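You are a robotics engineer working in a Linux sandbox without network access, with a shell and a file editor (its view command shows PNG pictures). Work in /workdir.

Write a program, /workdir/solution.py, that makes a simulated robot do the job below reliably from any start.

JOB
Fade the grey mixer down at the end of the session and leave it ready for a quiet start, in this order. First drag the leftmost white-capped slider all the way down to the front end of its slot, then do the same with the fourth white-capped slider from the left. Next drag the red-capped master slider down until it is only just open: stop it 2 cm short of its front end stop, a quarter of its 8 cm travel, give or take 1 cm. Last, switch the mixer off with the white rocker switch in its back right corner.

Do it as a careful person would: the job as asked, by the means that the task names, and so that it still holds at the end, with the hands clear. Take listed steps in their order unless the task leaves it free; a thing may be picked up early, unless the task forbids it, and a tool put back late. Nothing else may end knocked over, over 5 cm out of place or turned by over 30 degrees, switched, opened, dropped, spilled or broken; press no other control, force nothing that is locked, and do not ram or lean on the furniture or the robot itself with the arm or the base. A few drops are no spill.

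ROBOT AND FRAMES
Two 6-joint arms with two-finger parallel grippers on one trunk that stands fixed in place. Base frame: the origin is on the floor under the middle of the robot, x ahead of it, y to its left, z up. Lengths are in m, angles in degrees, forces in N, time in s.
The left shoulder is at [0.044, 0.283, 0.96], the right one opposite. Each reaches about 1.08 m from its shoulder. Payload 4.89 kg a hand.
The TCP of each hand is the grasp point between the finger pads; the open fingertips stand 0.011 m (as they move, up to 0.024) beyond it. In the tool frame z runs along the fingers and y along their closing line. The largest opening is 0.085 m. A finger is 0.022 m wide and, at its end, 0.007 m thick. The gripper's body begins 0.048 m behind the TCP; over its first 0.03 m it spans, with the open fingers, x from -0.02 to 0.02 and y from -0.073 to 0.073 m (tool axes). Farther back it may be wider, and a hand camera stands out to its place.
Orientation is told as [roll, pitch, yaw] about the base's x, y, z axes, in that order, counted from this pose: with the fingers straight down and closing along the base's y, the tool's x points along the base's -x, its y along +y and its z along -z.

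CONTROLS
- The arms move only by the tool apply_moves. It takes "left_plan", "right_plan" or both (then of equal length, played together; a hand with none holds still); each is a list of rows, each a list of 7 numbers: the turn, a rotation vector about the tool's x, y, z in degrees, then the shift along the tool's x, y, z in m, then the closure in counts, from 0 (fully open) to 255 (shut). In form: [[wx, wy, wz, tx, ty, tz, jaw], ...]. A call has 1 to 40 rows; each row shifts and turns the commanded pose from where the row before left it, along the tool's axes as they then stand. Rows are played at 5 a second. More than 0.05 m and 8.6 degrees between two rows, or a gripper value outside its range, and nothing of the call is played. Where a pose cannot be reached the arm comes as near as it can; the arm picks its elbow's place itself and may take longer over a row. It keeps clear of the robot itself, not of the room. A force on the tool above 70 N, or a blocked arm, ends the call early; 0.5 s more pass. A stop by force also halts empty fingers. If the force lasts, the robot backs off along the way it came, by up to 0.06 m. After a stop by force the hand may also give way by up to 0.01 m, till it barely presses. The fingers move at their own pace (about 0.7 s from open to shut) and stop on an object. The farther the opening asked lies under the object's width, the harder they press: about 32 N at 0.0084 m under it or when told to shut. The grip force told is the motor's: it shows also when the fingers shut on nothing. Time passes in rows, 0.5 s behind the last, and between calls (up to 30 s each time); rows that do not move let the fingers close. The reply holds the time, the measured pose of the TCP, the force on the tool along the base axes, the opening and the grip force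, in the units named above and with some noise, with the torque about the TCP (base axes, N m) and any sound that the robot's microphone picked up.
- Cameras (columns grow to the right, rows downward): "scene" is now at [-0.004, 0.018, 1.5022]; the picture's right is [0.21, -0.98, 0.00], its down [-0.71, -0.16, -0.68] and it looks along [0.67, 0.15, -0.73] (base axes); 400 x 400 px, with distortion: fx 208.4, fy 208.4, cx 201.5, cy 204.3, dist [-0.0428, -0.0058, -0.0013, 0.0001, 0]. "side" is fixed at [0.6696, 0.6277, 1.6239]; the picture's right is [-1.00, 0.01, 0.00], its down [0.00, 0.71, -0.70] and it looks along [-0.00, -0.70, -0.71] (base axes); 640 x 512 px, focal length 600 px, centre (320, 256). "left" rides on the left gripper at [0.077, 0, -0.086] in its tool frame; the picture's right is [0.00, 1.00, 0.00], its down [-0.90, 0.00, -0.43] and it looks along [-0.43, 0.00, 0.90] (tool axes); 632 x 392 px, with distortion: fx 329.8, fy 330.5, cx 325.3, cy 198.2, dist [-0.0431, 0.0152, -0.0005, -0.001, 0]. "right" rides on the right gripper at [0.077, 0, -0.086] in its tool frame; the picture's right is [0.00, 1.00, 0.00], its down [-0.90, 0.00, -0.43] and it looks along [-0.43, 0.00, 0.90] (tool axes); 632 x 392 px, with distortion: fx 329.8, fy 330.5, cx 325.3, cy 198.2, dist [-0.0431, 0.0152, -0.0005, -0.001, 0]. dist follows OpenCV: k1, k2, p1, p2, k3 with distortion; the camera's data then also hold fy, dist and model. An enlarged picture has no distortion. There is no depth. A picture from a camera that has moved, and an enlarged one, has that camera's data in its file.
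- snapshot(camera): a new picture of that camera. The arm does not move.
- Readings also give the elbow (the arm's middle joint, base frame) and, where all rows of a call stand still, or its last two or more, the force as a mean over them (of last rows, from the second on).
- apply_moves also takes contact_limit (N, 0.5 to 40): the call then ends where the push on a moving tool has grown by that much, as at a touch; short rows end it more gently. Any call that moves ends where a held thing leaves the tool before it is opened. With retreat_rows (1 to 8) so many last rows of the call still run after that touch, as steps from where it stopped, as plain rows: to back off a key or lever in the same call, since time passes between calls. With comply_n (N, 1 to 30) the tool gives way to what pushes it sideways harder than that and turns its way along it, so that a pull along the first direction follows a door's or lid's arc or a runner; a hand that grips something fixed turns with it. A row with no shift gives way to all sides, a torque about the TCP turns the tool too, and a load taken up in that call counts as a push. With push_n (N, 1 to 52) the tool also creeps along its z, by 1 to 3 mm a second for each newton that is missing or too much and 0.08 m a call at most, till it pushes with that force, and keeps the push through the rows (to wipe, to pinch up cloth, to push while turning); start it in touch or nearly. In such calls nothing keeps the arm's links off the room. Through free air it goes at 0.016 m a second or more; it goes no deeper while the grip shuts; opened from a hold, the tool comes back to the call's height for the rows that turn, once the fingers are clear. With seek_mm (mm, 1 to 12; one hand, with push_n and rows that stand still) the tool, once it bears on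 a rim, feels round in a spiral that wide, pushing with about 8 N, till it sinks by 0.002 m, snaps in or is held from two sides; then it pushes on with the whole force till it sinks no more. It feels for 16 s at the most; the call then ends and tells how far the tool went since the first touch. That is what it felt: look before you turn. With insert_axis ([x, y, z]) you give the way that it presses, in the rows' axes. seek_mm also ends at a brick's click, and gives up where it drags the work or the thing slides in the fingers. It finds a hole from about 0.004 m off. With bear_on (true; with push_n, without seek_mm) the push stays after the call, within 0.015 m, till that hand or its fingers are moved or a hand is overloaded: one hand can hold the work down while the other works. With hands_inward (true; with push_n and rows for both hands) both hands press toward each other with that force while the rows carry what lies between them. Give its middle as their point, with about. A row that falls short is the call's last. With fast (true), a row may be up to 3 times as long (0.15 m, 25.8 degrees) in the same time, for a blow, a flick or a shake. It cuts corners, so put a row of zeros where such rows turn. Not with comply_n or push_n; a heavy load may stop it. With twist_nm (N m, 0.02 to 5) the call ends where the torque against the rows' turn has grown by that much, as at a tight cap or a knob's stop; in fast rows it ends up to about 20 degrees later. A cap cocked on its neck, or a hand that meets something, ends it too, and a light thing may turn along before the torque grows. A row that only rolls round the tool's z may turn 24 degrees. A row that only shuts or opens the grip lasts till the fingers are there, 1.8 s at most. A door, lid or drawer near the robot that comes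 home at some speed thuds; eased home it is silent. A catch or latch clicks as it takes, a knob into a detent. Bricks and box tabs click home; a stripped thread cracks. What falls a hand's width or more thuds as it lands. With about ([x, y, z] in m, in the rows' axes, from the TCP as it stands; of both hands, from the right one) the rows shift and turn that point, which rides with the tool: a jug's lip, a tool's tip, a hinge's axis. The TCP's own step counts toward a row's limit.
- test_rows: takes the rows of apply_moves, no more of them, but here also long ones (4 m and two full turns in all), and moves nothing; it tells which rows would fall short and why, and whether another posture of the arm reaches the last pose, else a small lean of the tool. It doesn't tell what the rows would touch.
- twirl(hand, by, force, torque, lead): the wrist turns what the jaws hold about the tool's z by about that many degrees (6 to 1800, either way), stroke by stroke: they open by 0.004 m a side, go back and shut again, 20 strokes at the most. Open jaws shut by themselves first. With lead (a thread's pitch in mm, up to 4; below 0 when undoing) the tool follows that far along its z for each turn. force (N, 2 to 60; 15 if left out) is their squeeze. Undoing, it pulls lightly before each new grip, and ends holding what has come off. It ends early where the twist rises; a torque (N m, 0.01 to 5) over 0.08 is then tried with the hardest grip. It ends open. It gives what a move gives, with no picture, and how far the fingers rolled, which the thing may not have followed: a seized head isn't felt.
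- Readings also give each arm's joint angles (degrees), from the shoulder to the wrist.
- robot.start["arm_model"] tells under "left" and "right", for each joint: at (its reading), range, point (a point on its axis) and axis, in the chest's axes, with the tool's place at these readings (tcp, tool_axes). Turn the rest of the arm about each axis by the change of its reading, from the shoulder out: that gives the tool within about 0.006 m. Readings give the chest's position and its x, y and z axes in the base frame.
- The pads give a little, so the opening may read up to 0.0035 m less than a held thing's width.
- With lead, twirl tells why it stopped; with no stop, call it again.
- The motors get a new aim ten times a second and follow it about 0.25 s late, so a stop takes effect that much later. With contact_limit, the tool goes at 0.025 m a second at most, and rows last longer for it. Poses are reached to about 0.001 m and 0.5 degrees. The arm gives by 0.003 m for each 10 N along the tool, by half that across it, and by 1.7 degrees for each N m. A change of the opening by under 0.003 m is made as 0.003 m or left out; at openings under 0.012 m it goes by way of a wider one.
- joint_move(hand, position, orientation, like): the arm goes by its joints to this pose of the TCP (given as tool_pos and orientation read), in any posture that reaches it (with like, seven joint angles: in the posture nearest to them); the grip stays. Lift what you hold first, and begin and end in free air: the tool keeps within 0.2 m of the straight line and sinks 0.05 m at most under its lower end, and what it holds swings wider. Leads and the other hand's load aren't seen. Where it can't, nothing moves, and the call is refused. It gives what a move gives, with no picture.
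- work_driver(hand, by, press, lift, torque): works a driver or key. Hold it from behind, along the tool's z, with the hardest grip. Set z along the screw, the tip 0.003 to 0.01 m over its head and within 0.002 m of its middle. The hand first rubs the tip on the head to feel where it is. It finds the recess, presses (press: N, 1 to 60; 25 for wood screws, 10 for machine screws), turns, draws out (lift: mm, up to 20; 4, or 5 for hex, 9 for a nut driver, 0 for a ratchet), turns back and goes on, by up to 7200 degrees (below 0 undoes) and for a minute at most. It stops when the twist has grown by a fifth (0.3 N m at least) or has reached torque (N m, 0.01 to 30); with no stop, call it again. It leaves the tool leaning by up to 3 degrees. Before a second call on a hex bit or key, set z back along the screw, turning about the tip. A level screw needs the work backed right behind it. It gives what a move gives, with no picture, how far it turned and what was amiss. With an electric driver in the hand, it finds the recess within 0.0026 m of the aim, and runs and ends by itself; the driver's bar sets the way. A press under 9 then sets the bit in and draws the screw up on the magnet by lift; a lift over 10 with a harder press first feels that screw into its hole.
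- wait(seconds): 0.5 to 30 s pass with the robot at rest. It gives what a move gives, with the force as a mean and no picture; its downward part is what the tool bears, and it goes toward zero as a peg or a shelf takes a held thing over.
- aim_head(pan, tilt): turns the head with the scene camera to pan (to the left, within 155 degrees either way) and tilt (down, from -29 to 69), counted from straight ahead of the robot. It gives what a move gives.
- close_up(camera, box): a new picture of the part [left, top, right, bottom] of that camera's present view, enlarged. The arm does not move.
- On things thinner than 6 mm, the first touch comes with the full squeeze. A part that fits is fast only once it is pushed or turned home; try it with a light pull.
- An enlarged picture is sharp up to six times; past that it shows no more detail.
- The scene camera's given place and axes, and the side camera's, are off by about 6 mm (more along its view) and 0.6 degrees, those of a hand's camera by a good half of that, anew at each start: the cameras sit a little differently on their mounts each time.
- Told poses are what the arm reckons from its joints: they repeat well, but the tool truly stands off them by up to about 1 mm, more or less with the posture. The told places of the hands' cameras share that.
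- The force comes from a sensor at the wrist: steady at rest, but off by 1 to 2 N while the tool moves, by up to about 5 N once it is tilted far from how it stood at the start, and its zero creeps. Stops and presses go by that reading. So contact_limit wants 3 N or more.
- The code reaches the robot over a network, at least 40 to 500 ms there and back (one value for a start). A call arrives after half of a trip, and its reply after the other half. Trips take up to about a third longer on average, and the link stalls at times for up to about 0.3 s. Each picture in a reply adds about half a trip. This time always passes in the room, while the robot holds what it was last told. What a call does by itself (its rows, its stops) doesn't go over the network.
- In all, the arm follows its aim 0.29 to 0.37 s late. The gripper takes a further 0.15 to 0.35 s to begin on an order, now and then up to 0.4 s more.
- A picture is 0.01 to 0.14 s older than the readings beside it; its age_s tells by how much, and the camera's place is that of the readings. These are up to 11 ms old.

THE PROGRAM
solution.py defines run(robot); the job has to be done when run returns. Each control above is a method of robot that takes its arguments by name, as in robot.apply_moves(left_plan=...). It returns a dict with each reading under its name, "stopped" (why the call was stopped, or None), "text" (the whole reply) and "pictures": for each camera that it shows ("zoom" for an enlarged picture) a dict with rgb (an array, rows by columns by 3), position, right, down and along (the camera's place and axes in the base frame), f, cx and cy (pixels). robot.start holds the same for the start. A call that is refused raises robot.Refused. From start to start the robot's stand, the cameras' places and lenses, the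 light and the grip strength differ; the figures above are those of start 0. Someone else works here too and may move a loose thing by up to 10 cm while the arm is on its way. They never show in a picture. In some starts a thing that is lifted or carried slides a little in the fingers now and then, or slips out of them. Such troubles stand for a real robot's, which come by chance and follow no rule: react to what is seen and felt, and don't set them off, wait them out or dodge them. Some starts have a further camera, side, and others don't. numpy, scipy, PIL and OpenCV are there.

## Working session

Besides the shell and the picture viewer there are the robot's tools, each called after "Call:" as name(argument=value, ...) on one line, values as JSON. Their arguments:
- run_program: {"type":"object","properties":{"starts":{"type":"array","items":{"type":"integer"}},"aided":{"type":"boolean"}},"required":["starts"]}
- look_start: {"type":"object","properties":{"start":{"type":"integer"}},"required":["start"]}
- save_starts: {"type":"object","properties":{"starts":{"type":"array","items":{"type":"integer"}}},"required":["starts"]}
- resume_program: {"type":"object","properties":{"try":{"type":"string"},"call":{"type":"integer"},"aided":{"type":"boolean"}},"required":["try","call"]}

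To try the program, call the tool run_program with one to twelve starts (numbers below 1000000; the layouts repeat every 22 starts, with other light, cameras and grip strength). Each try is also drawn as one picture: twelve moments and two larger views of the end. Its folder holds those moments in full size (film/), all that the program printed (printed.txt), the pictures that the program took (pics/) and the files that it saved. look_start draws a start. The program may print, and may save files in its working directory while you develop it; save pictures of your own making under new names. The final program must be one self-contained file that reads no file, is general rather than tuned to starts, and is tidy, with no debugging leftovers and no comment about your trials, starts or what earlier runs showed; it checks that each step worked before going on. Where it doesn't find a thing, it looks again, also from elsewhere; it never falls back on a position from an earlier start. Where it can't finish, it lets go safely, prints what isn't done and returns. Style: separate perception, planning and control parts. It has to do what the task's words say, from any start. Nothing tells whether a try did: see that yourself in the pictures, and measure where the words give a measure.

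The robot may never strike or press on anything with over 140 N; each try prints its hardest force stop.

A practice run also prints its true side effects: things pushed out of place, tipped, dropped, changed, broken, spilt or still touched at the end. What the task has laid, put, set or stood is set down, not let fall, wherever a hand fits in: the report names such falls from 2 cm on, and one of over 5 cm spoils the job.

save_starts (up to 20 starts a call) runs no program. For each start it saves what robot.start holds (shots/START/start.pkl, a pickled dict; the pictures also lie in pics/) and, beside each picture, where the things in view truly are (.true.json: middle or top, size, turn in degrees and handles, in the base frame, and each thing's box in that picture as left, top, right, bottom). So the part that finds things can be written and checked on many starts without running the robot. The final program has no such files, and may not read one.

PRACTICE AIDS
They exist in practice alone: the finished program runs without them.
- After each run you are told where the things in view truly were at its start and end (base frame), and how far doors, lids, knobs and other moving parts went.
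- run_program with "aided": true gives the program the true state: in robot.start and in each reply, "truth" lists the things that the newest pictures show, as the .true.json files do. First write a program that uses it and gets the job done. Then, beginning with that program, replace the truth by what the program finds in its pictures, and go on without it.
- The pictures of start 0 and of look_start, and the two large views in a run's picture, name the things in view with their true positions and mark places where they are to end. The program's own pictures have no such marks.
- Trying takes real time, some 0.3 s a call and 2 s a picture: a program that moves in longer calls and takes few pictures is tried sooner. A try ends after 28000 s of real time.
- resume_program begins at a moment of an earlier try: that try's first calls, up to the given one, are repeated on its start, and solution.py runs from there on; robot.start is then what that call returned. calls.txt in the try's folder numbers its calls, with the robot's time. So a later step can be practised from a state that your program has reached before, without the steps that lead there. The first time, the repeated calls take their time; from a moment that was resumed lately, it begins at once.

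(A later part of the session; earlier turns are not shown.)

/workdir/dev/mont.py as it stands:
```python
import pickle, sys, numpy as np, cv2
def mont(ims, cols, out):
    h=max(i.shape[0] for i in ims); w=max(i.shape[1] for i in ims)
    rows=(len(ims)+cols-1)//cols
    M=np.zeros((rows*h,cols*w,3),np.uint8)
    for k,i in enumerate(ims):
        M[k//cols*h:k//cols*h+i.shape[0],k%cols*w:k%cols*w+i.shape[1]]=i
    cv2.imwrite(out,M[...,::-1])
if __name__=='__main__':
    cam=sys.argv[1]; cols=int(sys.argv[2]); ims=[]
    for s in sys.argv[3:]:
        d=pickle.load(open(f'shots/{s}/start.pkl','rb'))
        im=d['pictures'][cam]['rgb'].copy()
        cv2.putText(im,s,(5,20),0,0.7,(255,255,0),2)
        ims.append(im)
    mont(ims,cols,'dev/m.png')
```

View /workdir/dev/m1.png

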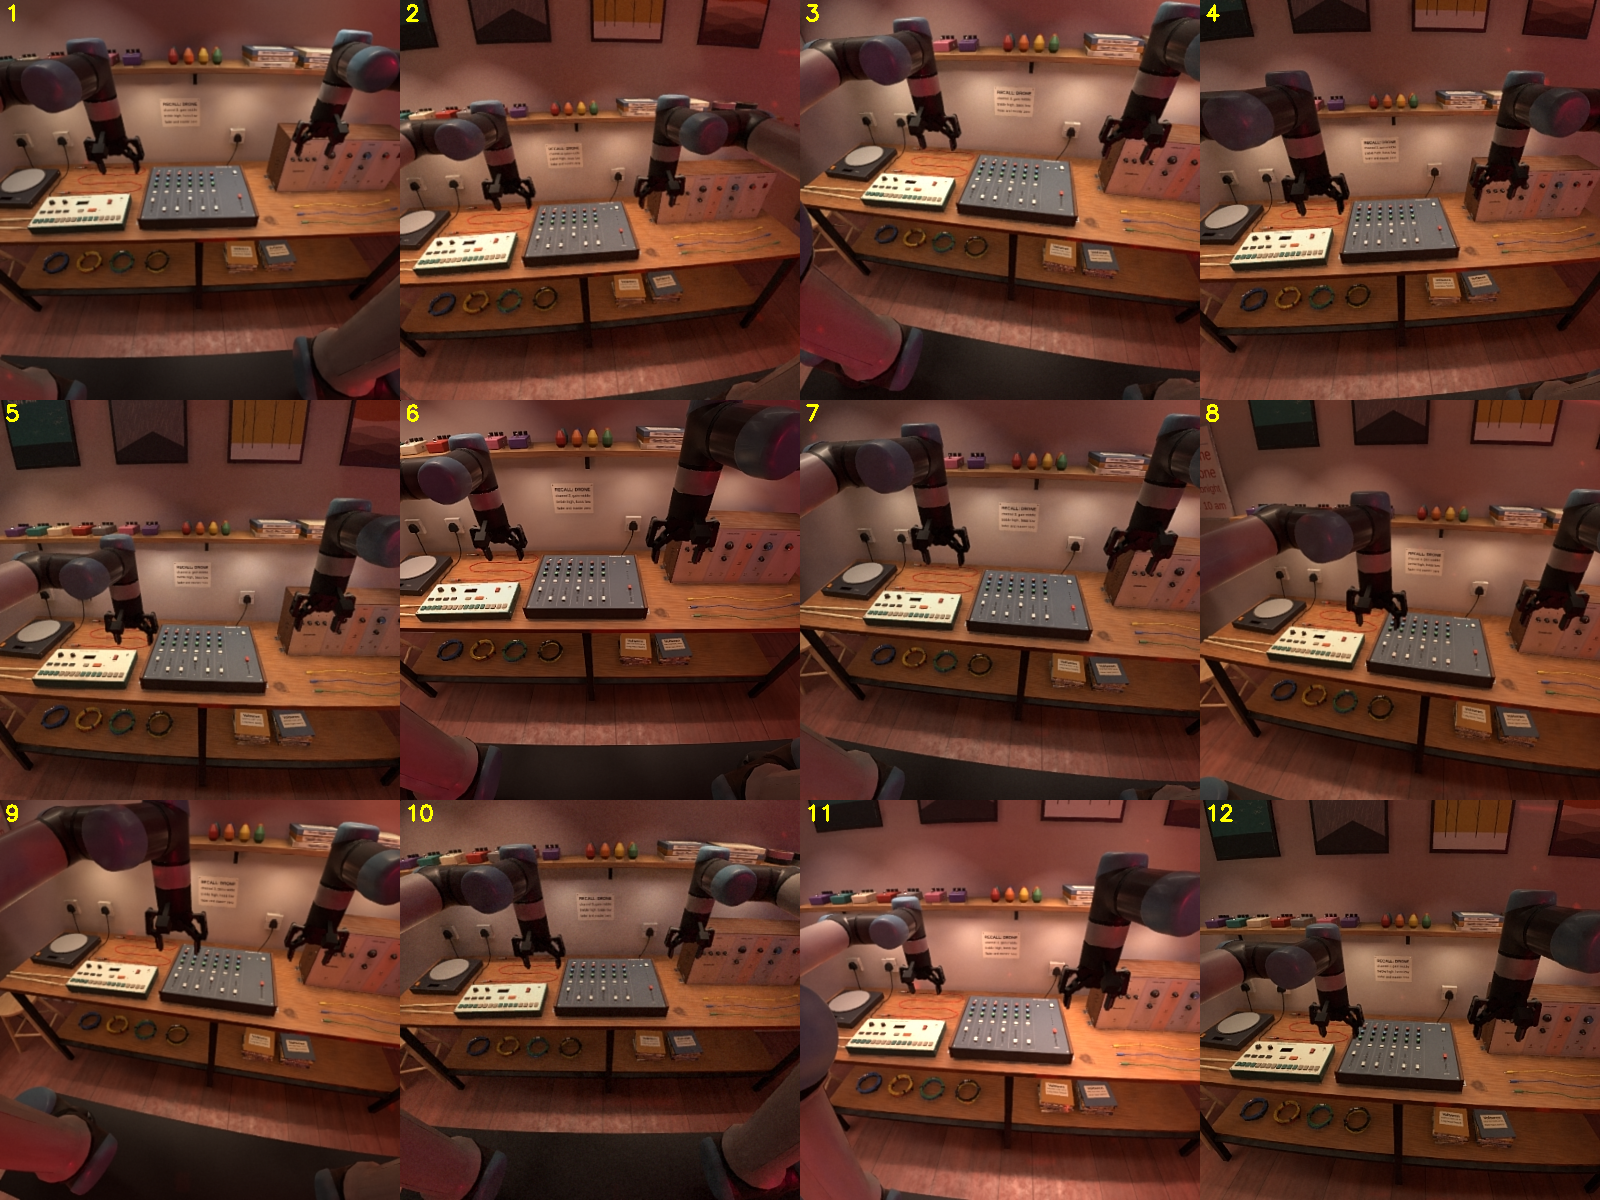

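View /workdir/dev/m2.png

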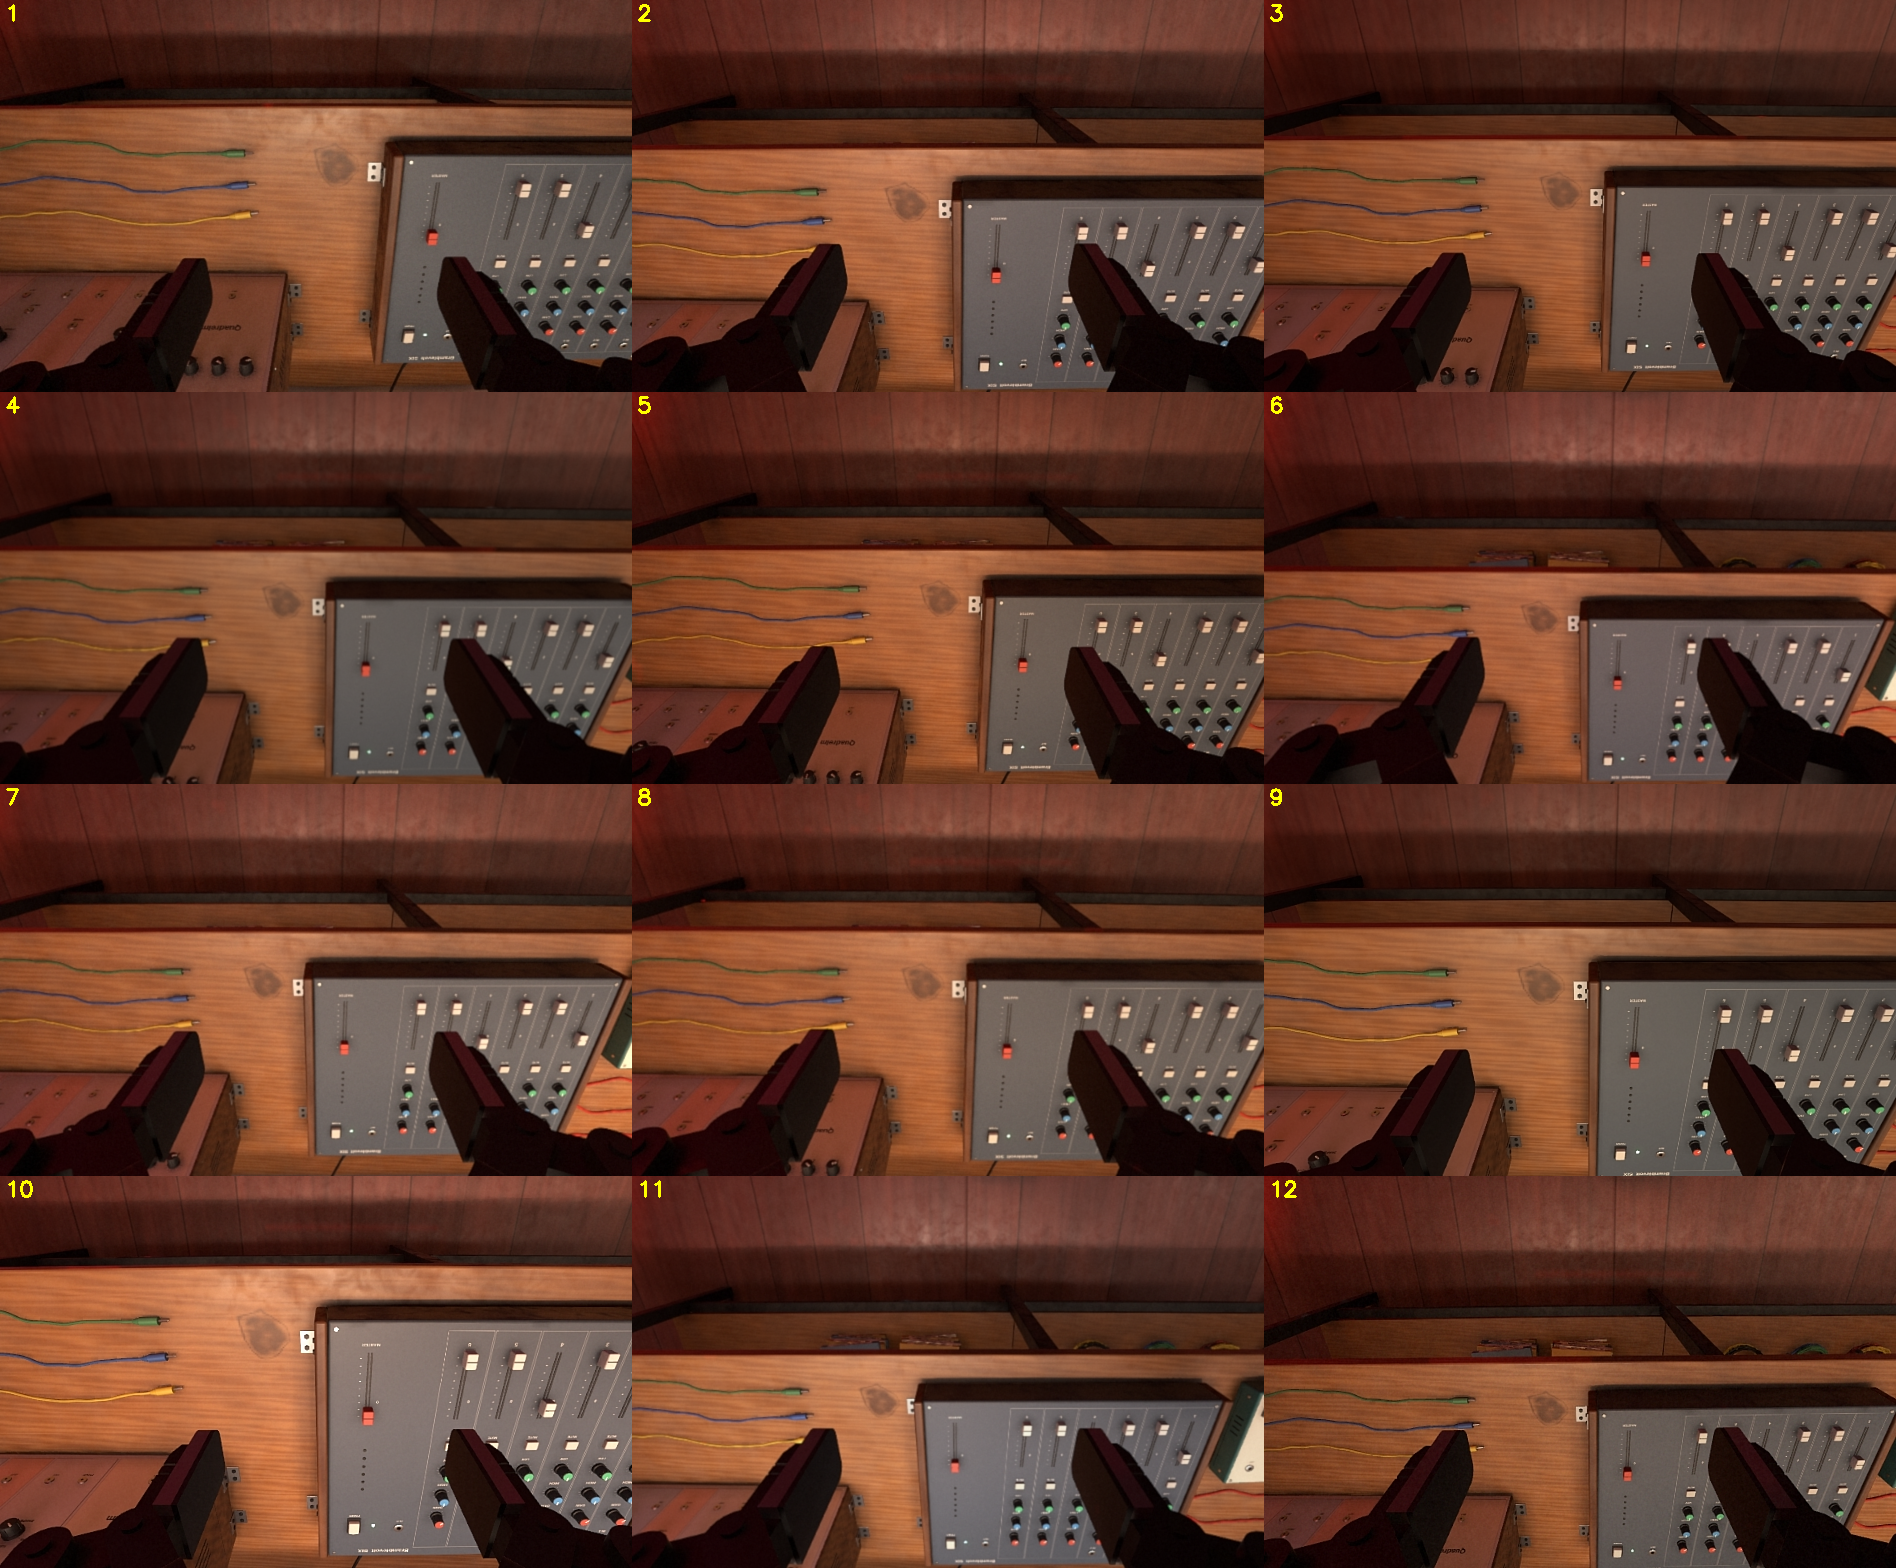

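```bash
cd /workdir; python3 dev/mont.py side 3 0 1 2 3 4 5; cp dev/m.png dev/m1.png; cat > solution.py <<'E'
import numpy as np, pickle
def run(robot):
    out=[]
    def keep(n,r):
        out.append((n,r)); print(n, r['text'][:300].replace('\n',' | '))
    keep('start',robot.start)
    keep('head',robot.aim_head(pan=3,tilt=30))
    keep('scene',robot.snapshot(camera='scene'))
    keep('z1',robot.close_up(camera='scene',box=[130,190,290,310]))
    keep('z2',robot.close_up(camera='scene',box=[100,60,340,300]))
    keep('z3',robot.close_up(camera='side',box=[110,210,230,310]))
    keep('z4',robot.close_up(camera='side',box=[200,380,360,500]))
    keep('z5',robot.close_up(camera='right',box=[330,320,420,390]))
    pickle.dump(out,open('log.pkl','wb'))
E
```

```text
(no output)
```

View /workdir/dev/m1.png

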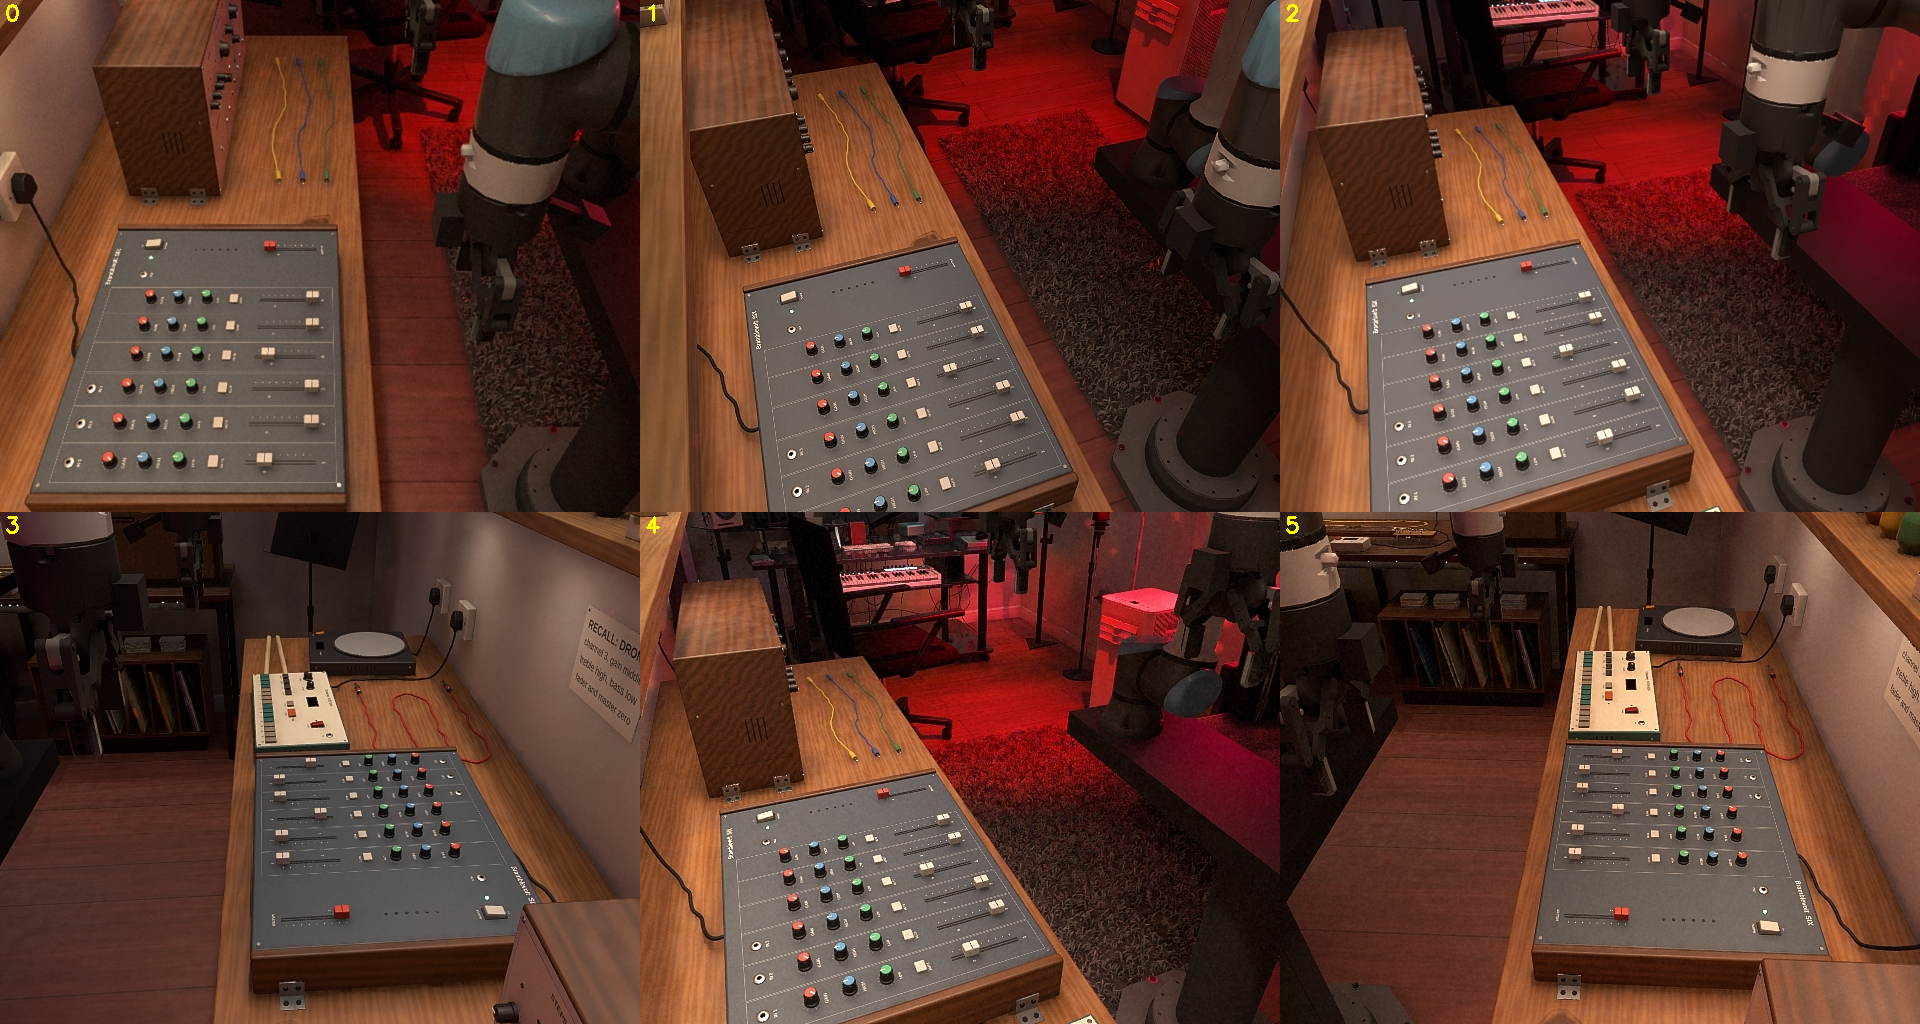

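Call:
run_program(starts=[0], aided=true)

```text
start 0: the program ran to its end; ended at 5 s after 7 calls; force stops 0; side effects: none; picture: runs/003_start0/film.png
truly, at the start (base frame, m): mixer channel one fader middle [0.735, 0.27, 0.879], slid to 0.06 (shut 0.0, open 0.08); mixer channel four fader middle [0.74, 0.105, 0.879], slid to 0.065 (shut 0.0, open 0.08); mixer master fader middle [0.75, -0.12, 0.879], slid to 0.075 (shut 0.0, open 0.08); mixer power switch middle [0.955, -0.13, 0.874], turned to 7.0 degrees (shut -7.0, open 7.0); mixer channel two fader middle [0.675, 0.215, 0.879], slid to 0.0 (shut 0.0, open 0.08); mixer channel three fader middle [0.675, 0.16, 0.879], slid to 0.0 (shut 0.0, open 0.08); mixer channel five fader middle [0.675, 0.05, 0.879], slid to 0.0 (shut 0.0, open 0.08); drum machine step sixteen key middle [0.66, 0.411, 0.852], slid to -0.0 (shut 0.0, open 0.003); drum machine step fifteen key middle [0.66, 0.435, 0.852], slid to -0.0 (shut 0.0, open 0.003); mixer channel six fader middle [0.675, -0.005, 0.879], slid to 0.0 (shut 0.0, open 0.08); mixer channel two mute key middle [0.802, 0.215, 0.873], slid to -0.0 (shut 0.0, open 0.003); drum machine step fourteen key middle [0.659, 0.458, 0.852], slid to -0.0 (shut 0.0, open 0.003); mixer channel one mute key middle [0.802, 0.27, 0.873], slid to -0.0 (shut 0.0, open 0.003); mixer channel three mute key middle [0.802, 0.16, 0.873], slid to -0.0 (shut 0.0, open 0.003); drum machine step thirteen key middle [0.658, 0.481, 0.852], slid to -0.0 (shut 0.0, open 0.003); mixer channel four mute key middle [0.802, 0.105, 0.873], slid to -0.0 (shut 0.0, open 0.003)
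truly, at the end (base frame, m): mixer channel one fader middle [0.735, 0.27, 0.879], slid to 0.06 (shut 0.0, open 0.08); mixer channel four fader middle [0.74, 0.105, 0.879], slid to 0.065 (shut 0.0, open 0.08); mixer master fader middle [0.75, -0.12, 0.879], slid to 0.075 (shut 0.0, open 0.08); mixer power switch middle [0.955, -0.13, 0.874], turned to 7.0 degrees (shut -7.0, open 7.0); mixer channel two fader middle [0.675, 0.215, 0.879], slid to 0.0 (shut 0.0, open 0.08); mixer channel three fader middle [0.675, 0.16, 0.879], slid to 0.0 (shut 0.0, open 0.08); mixer channel five fader middle [0.675, 0.05, 0.879], slid to 0.0 (shut 0.0, open 0.08); drum machine step sixteen key middle [0.66, 0.411, 0.852], slid to -0.0 (shut 0.0, open 0.003); drum machine step fifteen key middle [0.66, 0.435, 0.852], slid to -0.0 (shut 0.0, open 0.003); mixer channel six fader middle [0.675, -0.005, 0.879], slid to 0.0 (shut 0.0, open 0.08); mixer channel two mute key middle [0.802, 0.215, 0.873], slid to -0.0 (shut 0.0, open 0.003); drum machine step fourteen key middle [0.659, 0.458, 0.852], slid to -0.0 (shut 0.0, open 0.003); mixer channel one mute key middle [0.802, 0.27, 0.873], slid to -0.0 (shut 0.0, open 0.003); mixer channel three mute key middle [0.802, 0.16, 0.873], slid to -0.0 (shut 0.0, open 0.003); drum machine step thirteen key middle [0.658, 0.481, 0.852], slid to -0.0 (shut 0.0, open 0.003); mixer channel four mute key middle [0.802, 0.105, 0.873], slid to -0.0 (shut 0.0, open 0.003)
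truly, parts that move: mixer channel one fader slides from 0 (shut) to 80 (open) mm: 60 at the start, 60 to 60 on the way, 60 at the end; mixer channel four fader slides from 0 (shut) to 80 (open) mm: 65 at the start, 65 to 65 on the way, 65 at the end; mixer master fader slides from 0 (shut) to 80 (open) mm: 75 at the start, 75 to 75 on the way, 75 at the end; mixer power switch turns from -7 (shut) to 7 (open) degrees: 7 at the start, 7 to 7 on the way, 7 at the end; mixer channel two fader slides from 0 (shut) to 80 (open) mm: 0 at the start, 0 to 0 on the way, 0 at the end; mixer channel three fader slides from 0 (shut) to 80 (open) mm: 0 at the start, 0 to 0 on the way, 0 at the end; mixer channel five fader slides from 0 (shut) to 80 (open) mm: 0 at the start, 0 to 0 on the way, 0 at the end; drum machine step sixteen key slides from 0 (shut) to 3 (open) mm: -0 at the start, -0 to -0 on the way, -0 at the end
start clock: 0.0 | left_tool_pos: [0.5108, 0.2315, 1.1613] | left_orientation: [0.0, -0.1, 0.0] | left_contact_force: [0.0, 0.0, 0.0] | left_wrist_torque: [0.0, 0.0, 0.0] | left_width: 0.0851 | left_finger_force: 0.0 | left_joint angles: [6.8, -3.0, 0.0, 90.2, 87.3, 90.0, 6.8] | left_elbow: [0.037, 0.416, 1.3839] | right_t
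head clock: 1.4 | left_tool_pos: [0.5108, 0.2315, 1.1613] | left_orientation: [0.0, -0.1, 0.0] | left_contact_force: [0.0, -0.2, -0.2] | left_wrist_torque: [0.03, -0.01, 0.0] | left_width: 0.0851 | left_finger_force: 0.0 | left_joint angles: [6.8, -3.0, 0.0, 90.2, 87.3, 90.0, 6.8] | left_elbow: [0.037, 0.416, 1.3839] | ri
scene taken
z1 2.45 times; it has an f, cx and cy of its own
z2 1.60 times; it has an f, cx and cy of its own
z3 5.12 times; it has an f, cx and cy of its own
z4 4.00 times; it has an f, cx and cy of its own
z5 5.37 times; it has an f, cx and cy of its own
```

```bash
cd /workdir; ls -R runs/003_start0; cat runs/003_start0/calls.txt; python3 -c "
import pickle,sys
sys.path.insert(0,'dev')
from mont import mont
o=pickle.load(open('runs/003_start0/log.pkl','rb'))
ims=[]
for n,r in o[1:]:
    print(n,list(r.keys()))
    for c,p in r['pictures'].items():
        print('  ',c,{k:(v.shape if k=='rgb' else v) for k,v in p.items()}); ims.append(p['rgb'])
mont(ims,3,'dev/m.png')
"
```

```text
runs/003_start0:
calls.txt
film
film.png
log.pkl
pics
printed.txt
solution.py

runs/003_start0/film:
00_0s.png
01_0s.png
02_0s.png
03_2s.png
04_2s.png
05_2s.png
06_2s.png
07_2s.png
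08_2s.png
09_5s.png
10_5s.png
11_5s.png

runs/003_start0/pics:
000_left.json
000_left.png
000_right.json
000_right.png
000_scene.json
000_scene.png
000_side.json
000_side.png
002_scene.json
002_scene.png
003_zoom.json
003_zoom.png
004_zoom.json
004_zoom.png
005_zoom.json
005_zoom.png
006_zoom.json
006_zoom.png
007_zoom.json
007_zoom.png
1 1.4 s aim_head
2 1.7 s snapshot
3 2.2 s close_up
4 2.7 s close_up
5 3.2 s close_up
6 3.7 s close_up
7 4.3 s close_up
head ['stopped', 'text', 'clock', 'left_tool_pos', 'left_orientation', 'left_contact_force', 'left_wrist_torque', 'left_width', 'left_finger_force', 'left_joint angles', 'left_elbow', 'right_tool_pos', 'right_orientation', 'right_contact_force', 'right_wrist_torque', 'right_width', 'right_finger_force', 'right_joint angles', 'right_elbow', 'chest position', 'chest axes', 'head pan, tilt', 'truth', 'pictures']
scene ['stopped', 'text', 'taken', 'truth', 'pictures']
   scene {'position': array([0.0094, 0.0051, 1.5287]), 'right': array([ 0.0529, -0.9986,  0.    ]), 'down': array([-0.4996, -0.0265, -0.8659]), 'along': array([ 0.8646,  0.0458, -0.5003]), 'f': 208.4, 'cx': 201.5, 'cy': 204.3, 'fy': 208.4, 'dist': array([-0.0428, -0.0058, -0.0013,  0.0001,  0.    ]), 'model': 'radial', 'age_s': 0.113, 'rgb': (400, 400, 3)}
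z1 ['stopped', 'text', '2.45 times; it has an f, cx and cy of its own', 'truth', 'pictures']
   zoom {'position': array([0.0094, 0.0051, 1.5287]), 'right': array([ 0.0529, -0.9986,  0.    ]), 'down': array([-0.4996, -0.0265, -0.8659]), 'along': array([ 0.8646,  0.0458, -0.5003]), 'f': 510.3, 'cx': 178.3, 'cy': 85.1, 'age_s': 0.116, 'rgb': (400, 400, 3)}
z2 ['stopped', 'text', '1.60 times; it has an f, cx and cy of its own', 'truth', 'pictures']
   zoom {'position': array([0.0094, 0.0051, 1.5287]), 'right': array([ 0.0529, -0.9986,  0.    ]), 'down': array([-0.4996, -0.0265, -0.8659]), 'along': array([ 0.8646,  0.0458, -0.5003]), 'f': 332.9, 'cx': 167.8, 'cy': 241.4, 'age_s': 0.095, 'rgb': (400, 400, 3)}
z3 ['stopped', 'text', '5.12 times; it has an f, cx and cy of its own', 'truth', 'pictures']
   zoom {'position': array([0.6696, 0.6277, 1.6239]), 'right': array([-1.    ,  0.0056,  0.    ]), 'down': array([ 0.004 ,  0.712 , -0.7021]), 'along': array([-0.004 , -0.7021, -0.712 ]), 'f': 3074.8, 'cx': 1088.0, 'cy': 235.5, 'age_s': 0.118, 'rgb': (512, 640, 3)}
z4 ['stopped', 'text', '4.00 times; it has an f, cx and cy of its own', 'truth', 'pictures']
   zoom {'position': array([0.6696, 0.6277, 1.6239]), 'right': array([-1.    ,  0.0056,  0.    ]), 'down': array([ 0.004 ,  0.712 , -0.7021]), 'along': array([-0.004 , -0.7021, -0.712 ]), 'f': 2402.2, 'cx': 480.0, 'cy': -480.0, 'age_s': 0.098, 'rgb': (512, 640, 3)}
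z5 ['stopped', 'text', '5.37 times; it has an f, cx and cy of its own', 'truth', 'pictures']
   zoom {'position': array([ 0.4498, -0.1959,  1.29  ]), 'right': array([1.5e-03, 1.0e+00, 4.0e-04]), 'down': array([ 0.9018, -0.0015,  0.4323]), 'along': array([ 4.322e-01, -3.000e-04, -9.018e-01]), 'f': 1770.2, 'cx': 44.2, 'cy': -656.4, 'age_s': 0.095, 'rgb': (389, 632, 3)}
```

View /workdir/dev/m.png

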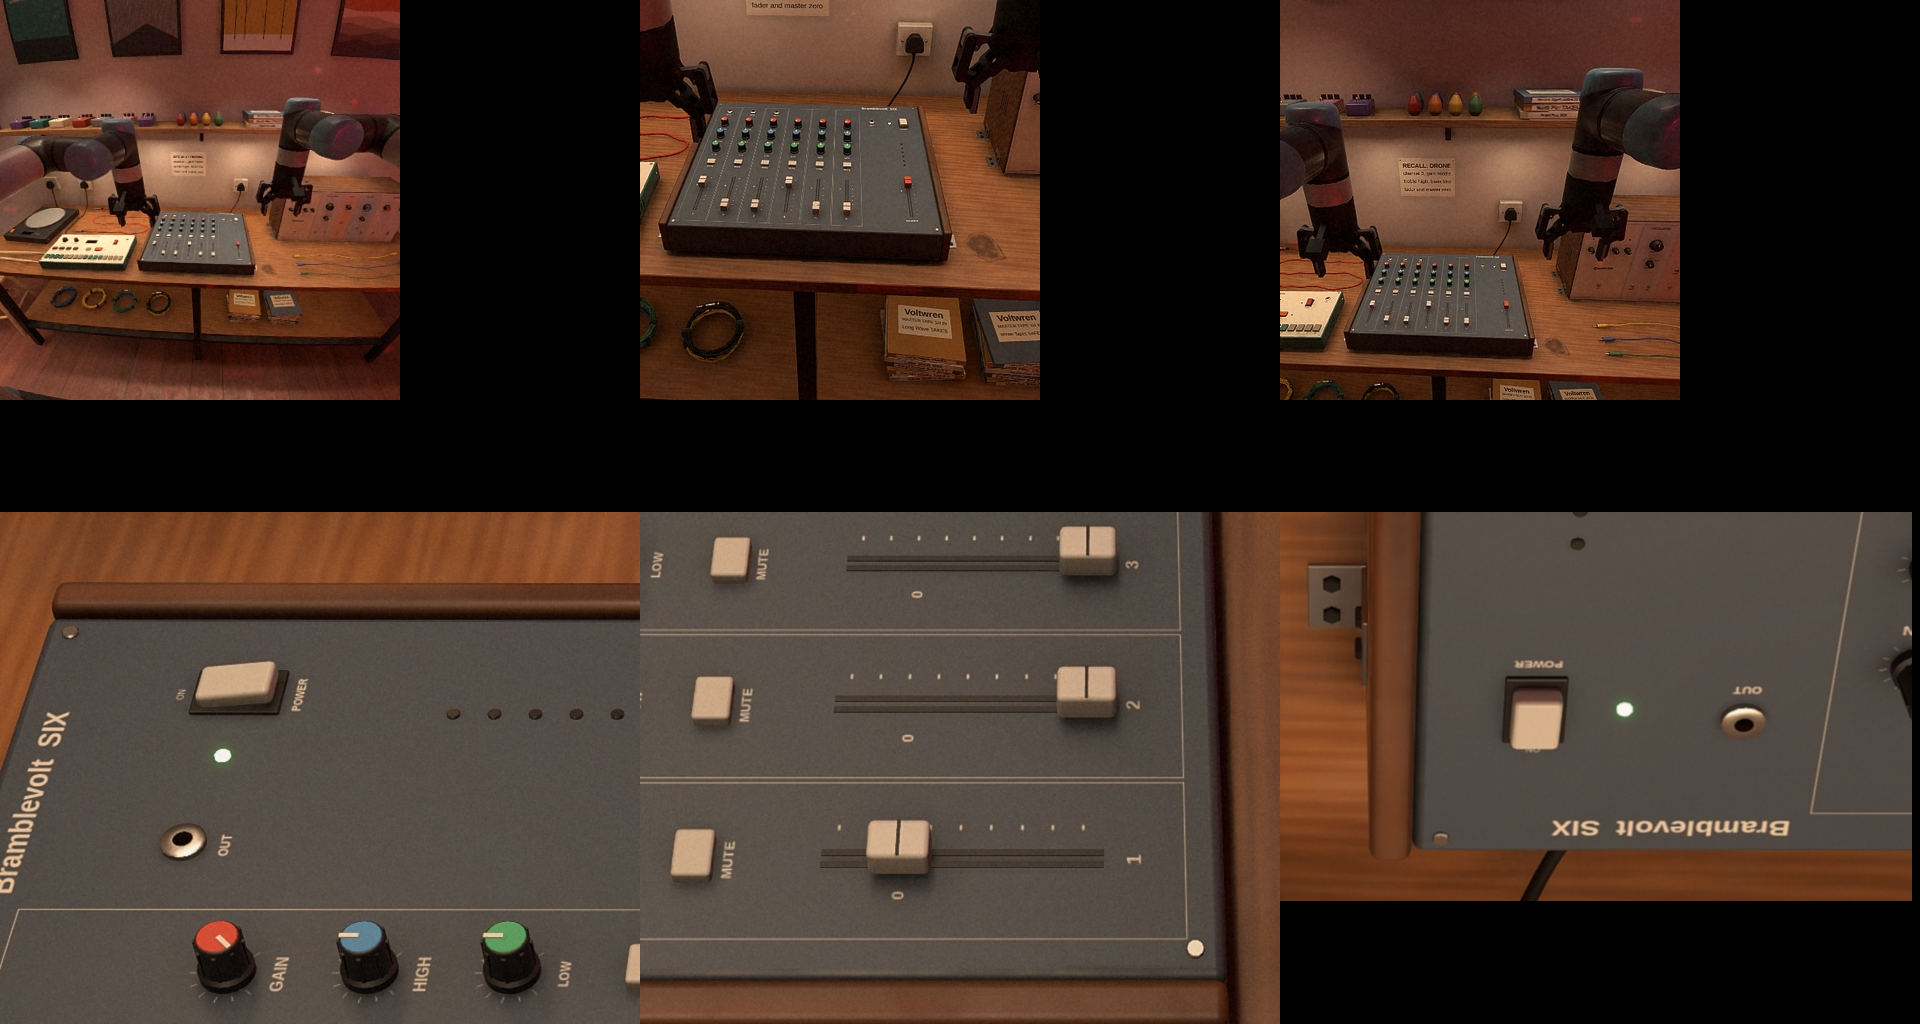

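```bash
cd /workdir; cat > dev/geo.py <<'E'
import numpy as np, cv2, pickle
def ray(p,u,v):
    K=np.array([[p['f'],0,p['cx']],[0,p.get('fy',p['f']),p['cy']],[0,0,1]])
    d=np.asarray(p.get('dist',np.zeros(5)),float)
    x,y=cv2.undistortPoints(np.array([[[u,v]]],float),K,d)[0,0]
    r=p['right']*x+p['down']*y+p['along']
    return np.array(p['position']),r/np.linalg.norm(r)
def onz(p,u,v,z):
    o,r=ray(p,u,v); return o+r*(z-o[2])/r[2]
def onx(p,u,v,x):
    o,r=ray(p,u,v); return o+r*(x-o[0])/r[0]
def tri(rs):
    A=sum(np.eye(3)-np.outer(r,r) for o,r in rs); b=sum((np.eye(3)-np.outer(r,r))@o for o,r in rs)
    return np.linalg.solve(A,b)
def start(s): return pickle.load(open(f'shots/{s}/start.pkl','rb'))
E
python3 -c "
import sys; sys.path.insert(0,'dev')
from geo import *
from mont import mont
o=dict(pickle.load(open('runs/003_start0/log.pkl','rb')))
a=cv2.resize(o['z2']['pictures']['zoom']['rgb'],None,fx=2,fy=2,interpolation=cv2.INTER_CUBIC)
b=cv2.resize(start(5)['pictures']['side']['rgb'],None,fx=1.5,fy=1.5,interpolation=cv2.INTER_CUBIC)
mont([a,b],2,'dev/m.png')
print(start(5)['pictures']['side']['position'],start(1)['pictures']['side']['position'],start(3)['pictures']['side']['position'])
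"
```

```text
[ 0.7421 -0.6987  1.5319] [0.8937 0.4961 1.6357] [ 0.6702 -0.6798  1.4462]
```

View /workdir/dev/m.png

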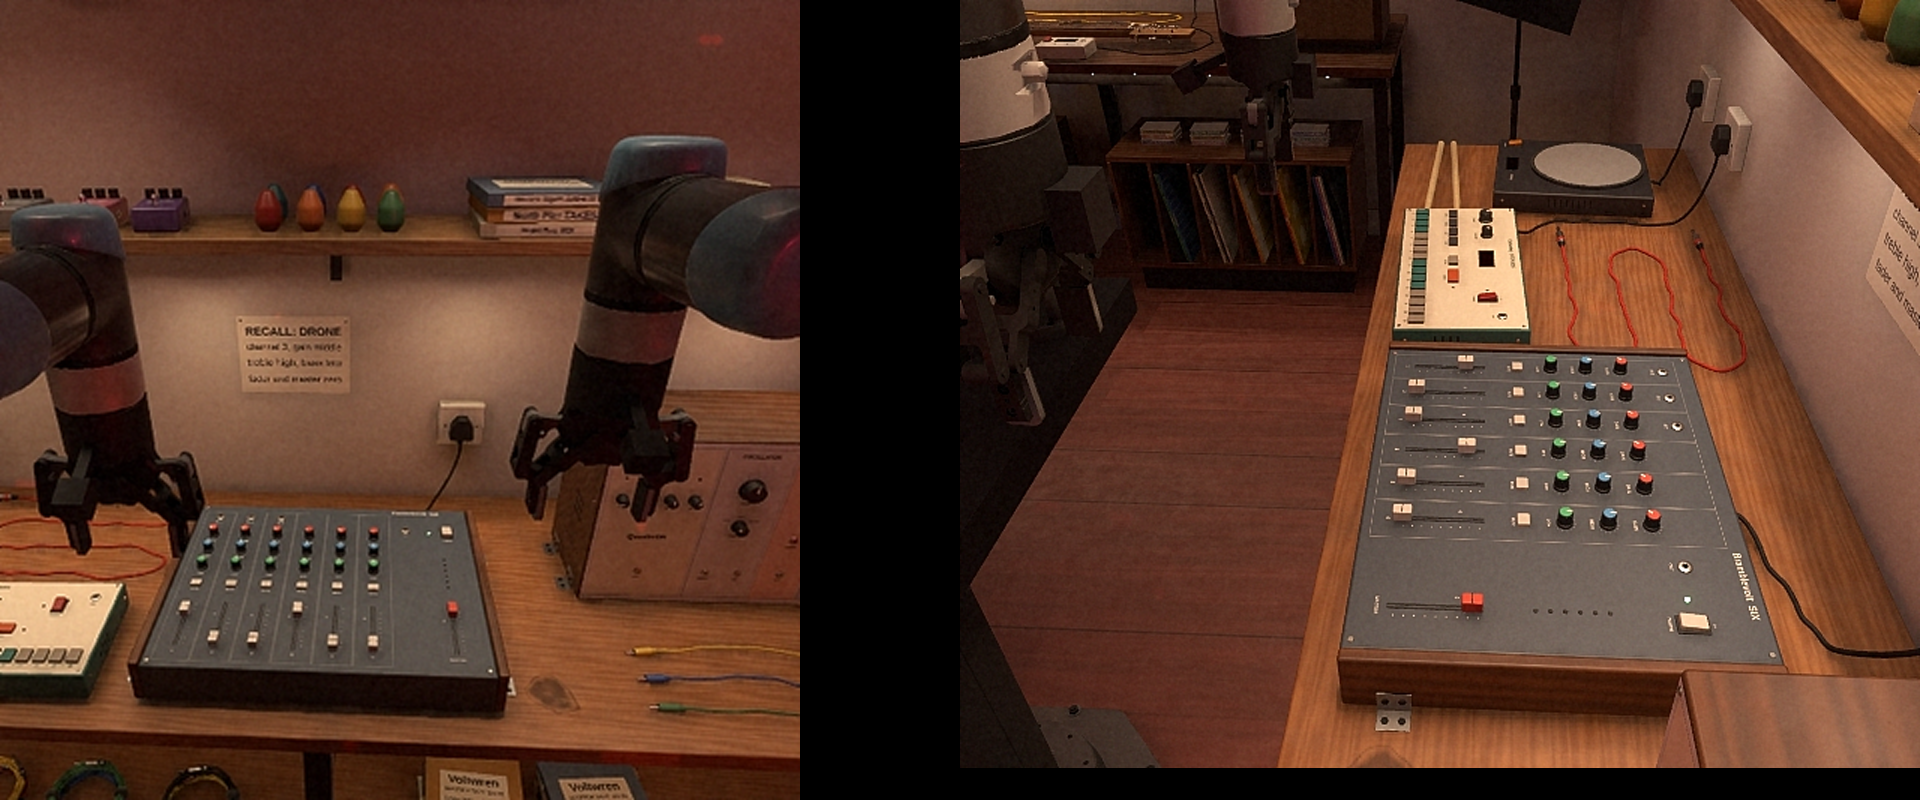

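```bash
cd /workdir; python3 -c "
import sys; sys.path.insert(0,'dev')
from geo import *
np.set_printoptions(precision=3,suppress=True)
o=dict(pickle.load(open('runs/003_start0/log.pkl','rb')))
A=o['z2']['pictures']['zoom']; B=start(5)['pictures']['side']
def a(u,v): return ray(A,u/2,v/2)
def b(u,v):
    o,r=ray(B,(u-960)/1.5,v/1.5); return o+np.array([0,0.05,0]),r
def flat(q):
    o,r=q; o=o.copy(); r=r.copy(); o[1]=0;r[1]=0; return o,r/np.linalg.norm(r)
def t2(p,q):
    (o1,r1),(o2,r2)=flat(p),flat(q)
    t=np.linalg.lstsq(np.c_[r1,-r2],o2-o1,rcond=None)[0]; return o1+r1*t[0]
print('shelf lower front edge',t2(a(330,254),b(1820,97)))
print('shelf upper front edge',t2(a(330,238),b(1840,62)))
print('wall/table',t2(a(480,497),b(1830,470)))
print('sign',tri([a(240,390),b(1868,280)]))
print('cabinet corner front-left-top',tri([a(598,440),b(1687,675)]))
print('cab bottom', onz(A,580/2,598/2,0.82), onz(A,555/2,548/2,.82))
print('mixer corners', [onz(A,u/2,v/2,.87) for u,v in [(140,665),(498,676),(465,512),(205,508)]])
S=start(0)['pictures']['side']
print('cab', onz(S,222,196,.82),onz(S,130,196,.82), onx(S,205,66,onz(S,222,196,.82)[0]))
"
```

```text
shelf lower front edge [0.968 0.    1.341]
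shelf upper front edge [0.979 0.    1.36 ]
wall/table [1.174 0.    0.83 ]
sign [1.204 0.252 1.031]
cabinet corner front-left-top [ 0.88  -0.332  1.098]
cab bottom [ 0.879 -0.35   0.82 ] [ 1.019 -0.341  0.82 ]
mixer corners [array([0.646, 0.302, 0.87 ]), array([ 0.651, -0.175,  0.87 ]), array([ 1.053, -0.178,  0.87 ]), array([1.042, 0.302, 0.87 ])]
cab [ 0.868 -0.342  0.82 ] [ 1.06  -0.343  0.82 ] [ 0.868 -0.364  1.101]
```

```bash
cd /workdir; cat > dev/base.py <<'E'
import numpy as np, pickle
from scipy.spatial.transform import Rotation as Rot
DOWN=np.diag([-1.,1.,-1.])
def axes(roll=0,pitch=0,yaw=0): return Rot.from_euler('xyz',[roll,pitch,yaw],degrees=True).as_matrix()@DOWN
LOG=[]
class Hand:
    def __init__(s,robot,side): s.robot=robot; s.side=side; s.r=robot.start; s.jaw=0
    @property
    def p(s): return np.array(s.r[s.side+'_tool_pos'])
    @property
    def R(s): return axes(*s.r[s.side+'_orientation'])
    @property
    def F(s): return np.array(s.r[s.side+'_contact_force'])
    def rows(s,p,R,step):
        w=Rot.from_matrix(s.R.T@R).as_rotvec(); d=np.array(p)-s.p
        n=max(1,int(np.ceil(max(np.linalg.norm(d)/step,np.degrees(np.linalg.norm(w))/6))))
        return [[*np.degrees(w/n),*((s.R@Rot.from_rotvec(w*k/n).as_matrix()).T@d/n),s.jaw] for k in range(n)]
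    def play(s,rows,tag='',**o):
        s.r=s.robot.apply_moves(**{s.side+'_plan':[[float(x) for x in r] for r in rows]},**o)
        r=s.r; print(tag,s.side,r['clock'],s.p,r[s.side+'_orientation'],'F',s.F,'w',r[s.side+'_width'],r[s.side+'_finger_force'],r['stopped'],[k for k in r if k not in s.robot.start], list(r['pictures']))
        return r
    def go(s,p,R=None,step=.03,tag='',still=0,**o):
        return s.play(s.rows(p,s.R if R is None else R,step)+[[0]*6+[s.jaw]]*still,tag,**o)
    def grip(s,w,tag='grip',**o):
        s.jaw=int(round(255*(1-w/.085))); return s.play([[0]*6+[s.jaw]]*3,tag,**o)
    def snap(s,tag,box=None):
        r=s.robot.snapshot(camera=s.side) if box is None else s.robot.close_up(camera=s.side,box=box)
        LOG.append((tag,s.side,list(r['pictures'].values())[0],{k:v for k,v in s.r.items() if k!='pictures'},r.get('truth')))
def dump(): pickle.dump(LOG,open('log.pkl','wb'))
def truth(robot):
    t=robot.start['truth']
    if isinstance(t,dict): t=t.get('things',t)
    return {x['name']:x for x in t}
E
cat dev/base.py > solution.py; cat >> solution.py <<'E'
def run(robot):
    np.set_printoptions(precision=4,suppress=True)
    T=truth(robot)
    c1=np.array(T['mixer channel one fader']['centre']); m=np.array(T['mixer master fader']['centre']); sw=np.array(T['mixer power switch']['centre'])
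    L=Hand(robot,'left'); R=Hand(robot,'right')
    try:
        R.go([.52,-.38,1.18],axes())
        L.go([.70,c1[1]-.12,1.05],axes()); L.snap('survey')
        L.go([c1[0],c1[1],.96],axes()); L.snap('above'); L.snap('abovez',[216,60,436,260])
        L.grip(.035); L.go([c1[0],c1[1],.915],still=3); L.snap('near')
        r=L.go([c1[0],c1[1],.885],step=.002,contact_limit=4,tag='touch'); print(r['text'])
        L.play([[0]*6+[L.jaw]]*3,'rest')
        L.go(L.p+[0,0,.004],still=3); L.snap('straddle')
        r=L.grip(.012); print(r['text']); L.play([[0]*6+[L.jaw]]*3,'rest'); L.snap('held')
        L.go(L.p+[-.02,0,0],step=.005,tag='drag')
        L.play([[0]*6+[L.jaw]]*3,'rest')
        r=L.go(L.p+[-.045,0,0],step=.003,contact_limit=6,tag='drag'); print(r['text'])
        L.play([[0]*6+[L.jaw]]*3,'rest')
        L.grip(.035); L.go(L.p+[0,0,.07]); L.snap('after')
        L.go([.55,.38,1.15])
        R.go([.70,m[1],1.05],axes()); R.snap('survey')
        R.grip(0)
        R.go([.72,m[1]+.05,.915],axes(),still=3); R.snap('shut')
        R.go([.72,m[1]+.05,.885],step=.002,contact_limit=4,tag='touch'); R.play([[0]*6+[R.jaw]]*3,'rest')
        R.go(R.p+[0,0,.05])
        A=axes(pitch=-25)
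        R.go([.80,sw[1],.96],A); R.snap('tilt')
        print(robot.test_rows(right_plan=R.rows([.94,sw[1],.9],A,.03))['text'])
        R.go([.89,sw[1],.92],A,still=3); R.snap('tilt2')
        R.go([.89,sw[1],.885],step=.002,contact_limit=4,tag='touch');R.play([[0]*6+[R.jaw]]*3,'rest')
        R.go(R.p+[0,0,.03])
        R.go([.945,sw[1],.92],A,still=3); R.snap('over')
        r=R.go([.945,sw[1],.893],step=.001,contact_limit=8,tag='press'); print(r['text']);R.play([[0]*6+[R.jaw]]*3,'rest'); R.snap('press')
        R.go(R.p+[0,0,.03]); R.go([.86,sw[1],.95]); R.grip(.085); R.snap('off')
    finally: dump()
E
```

```text
(no output)
```

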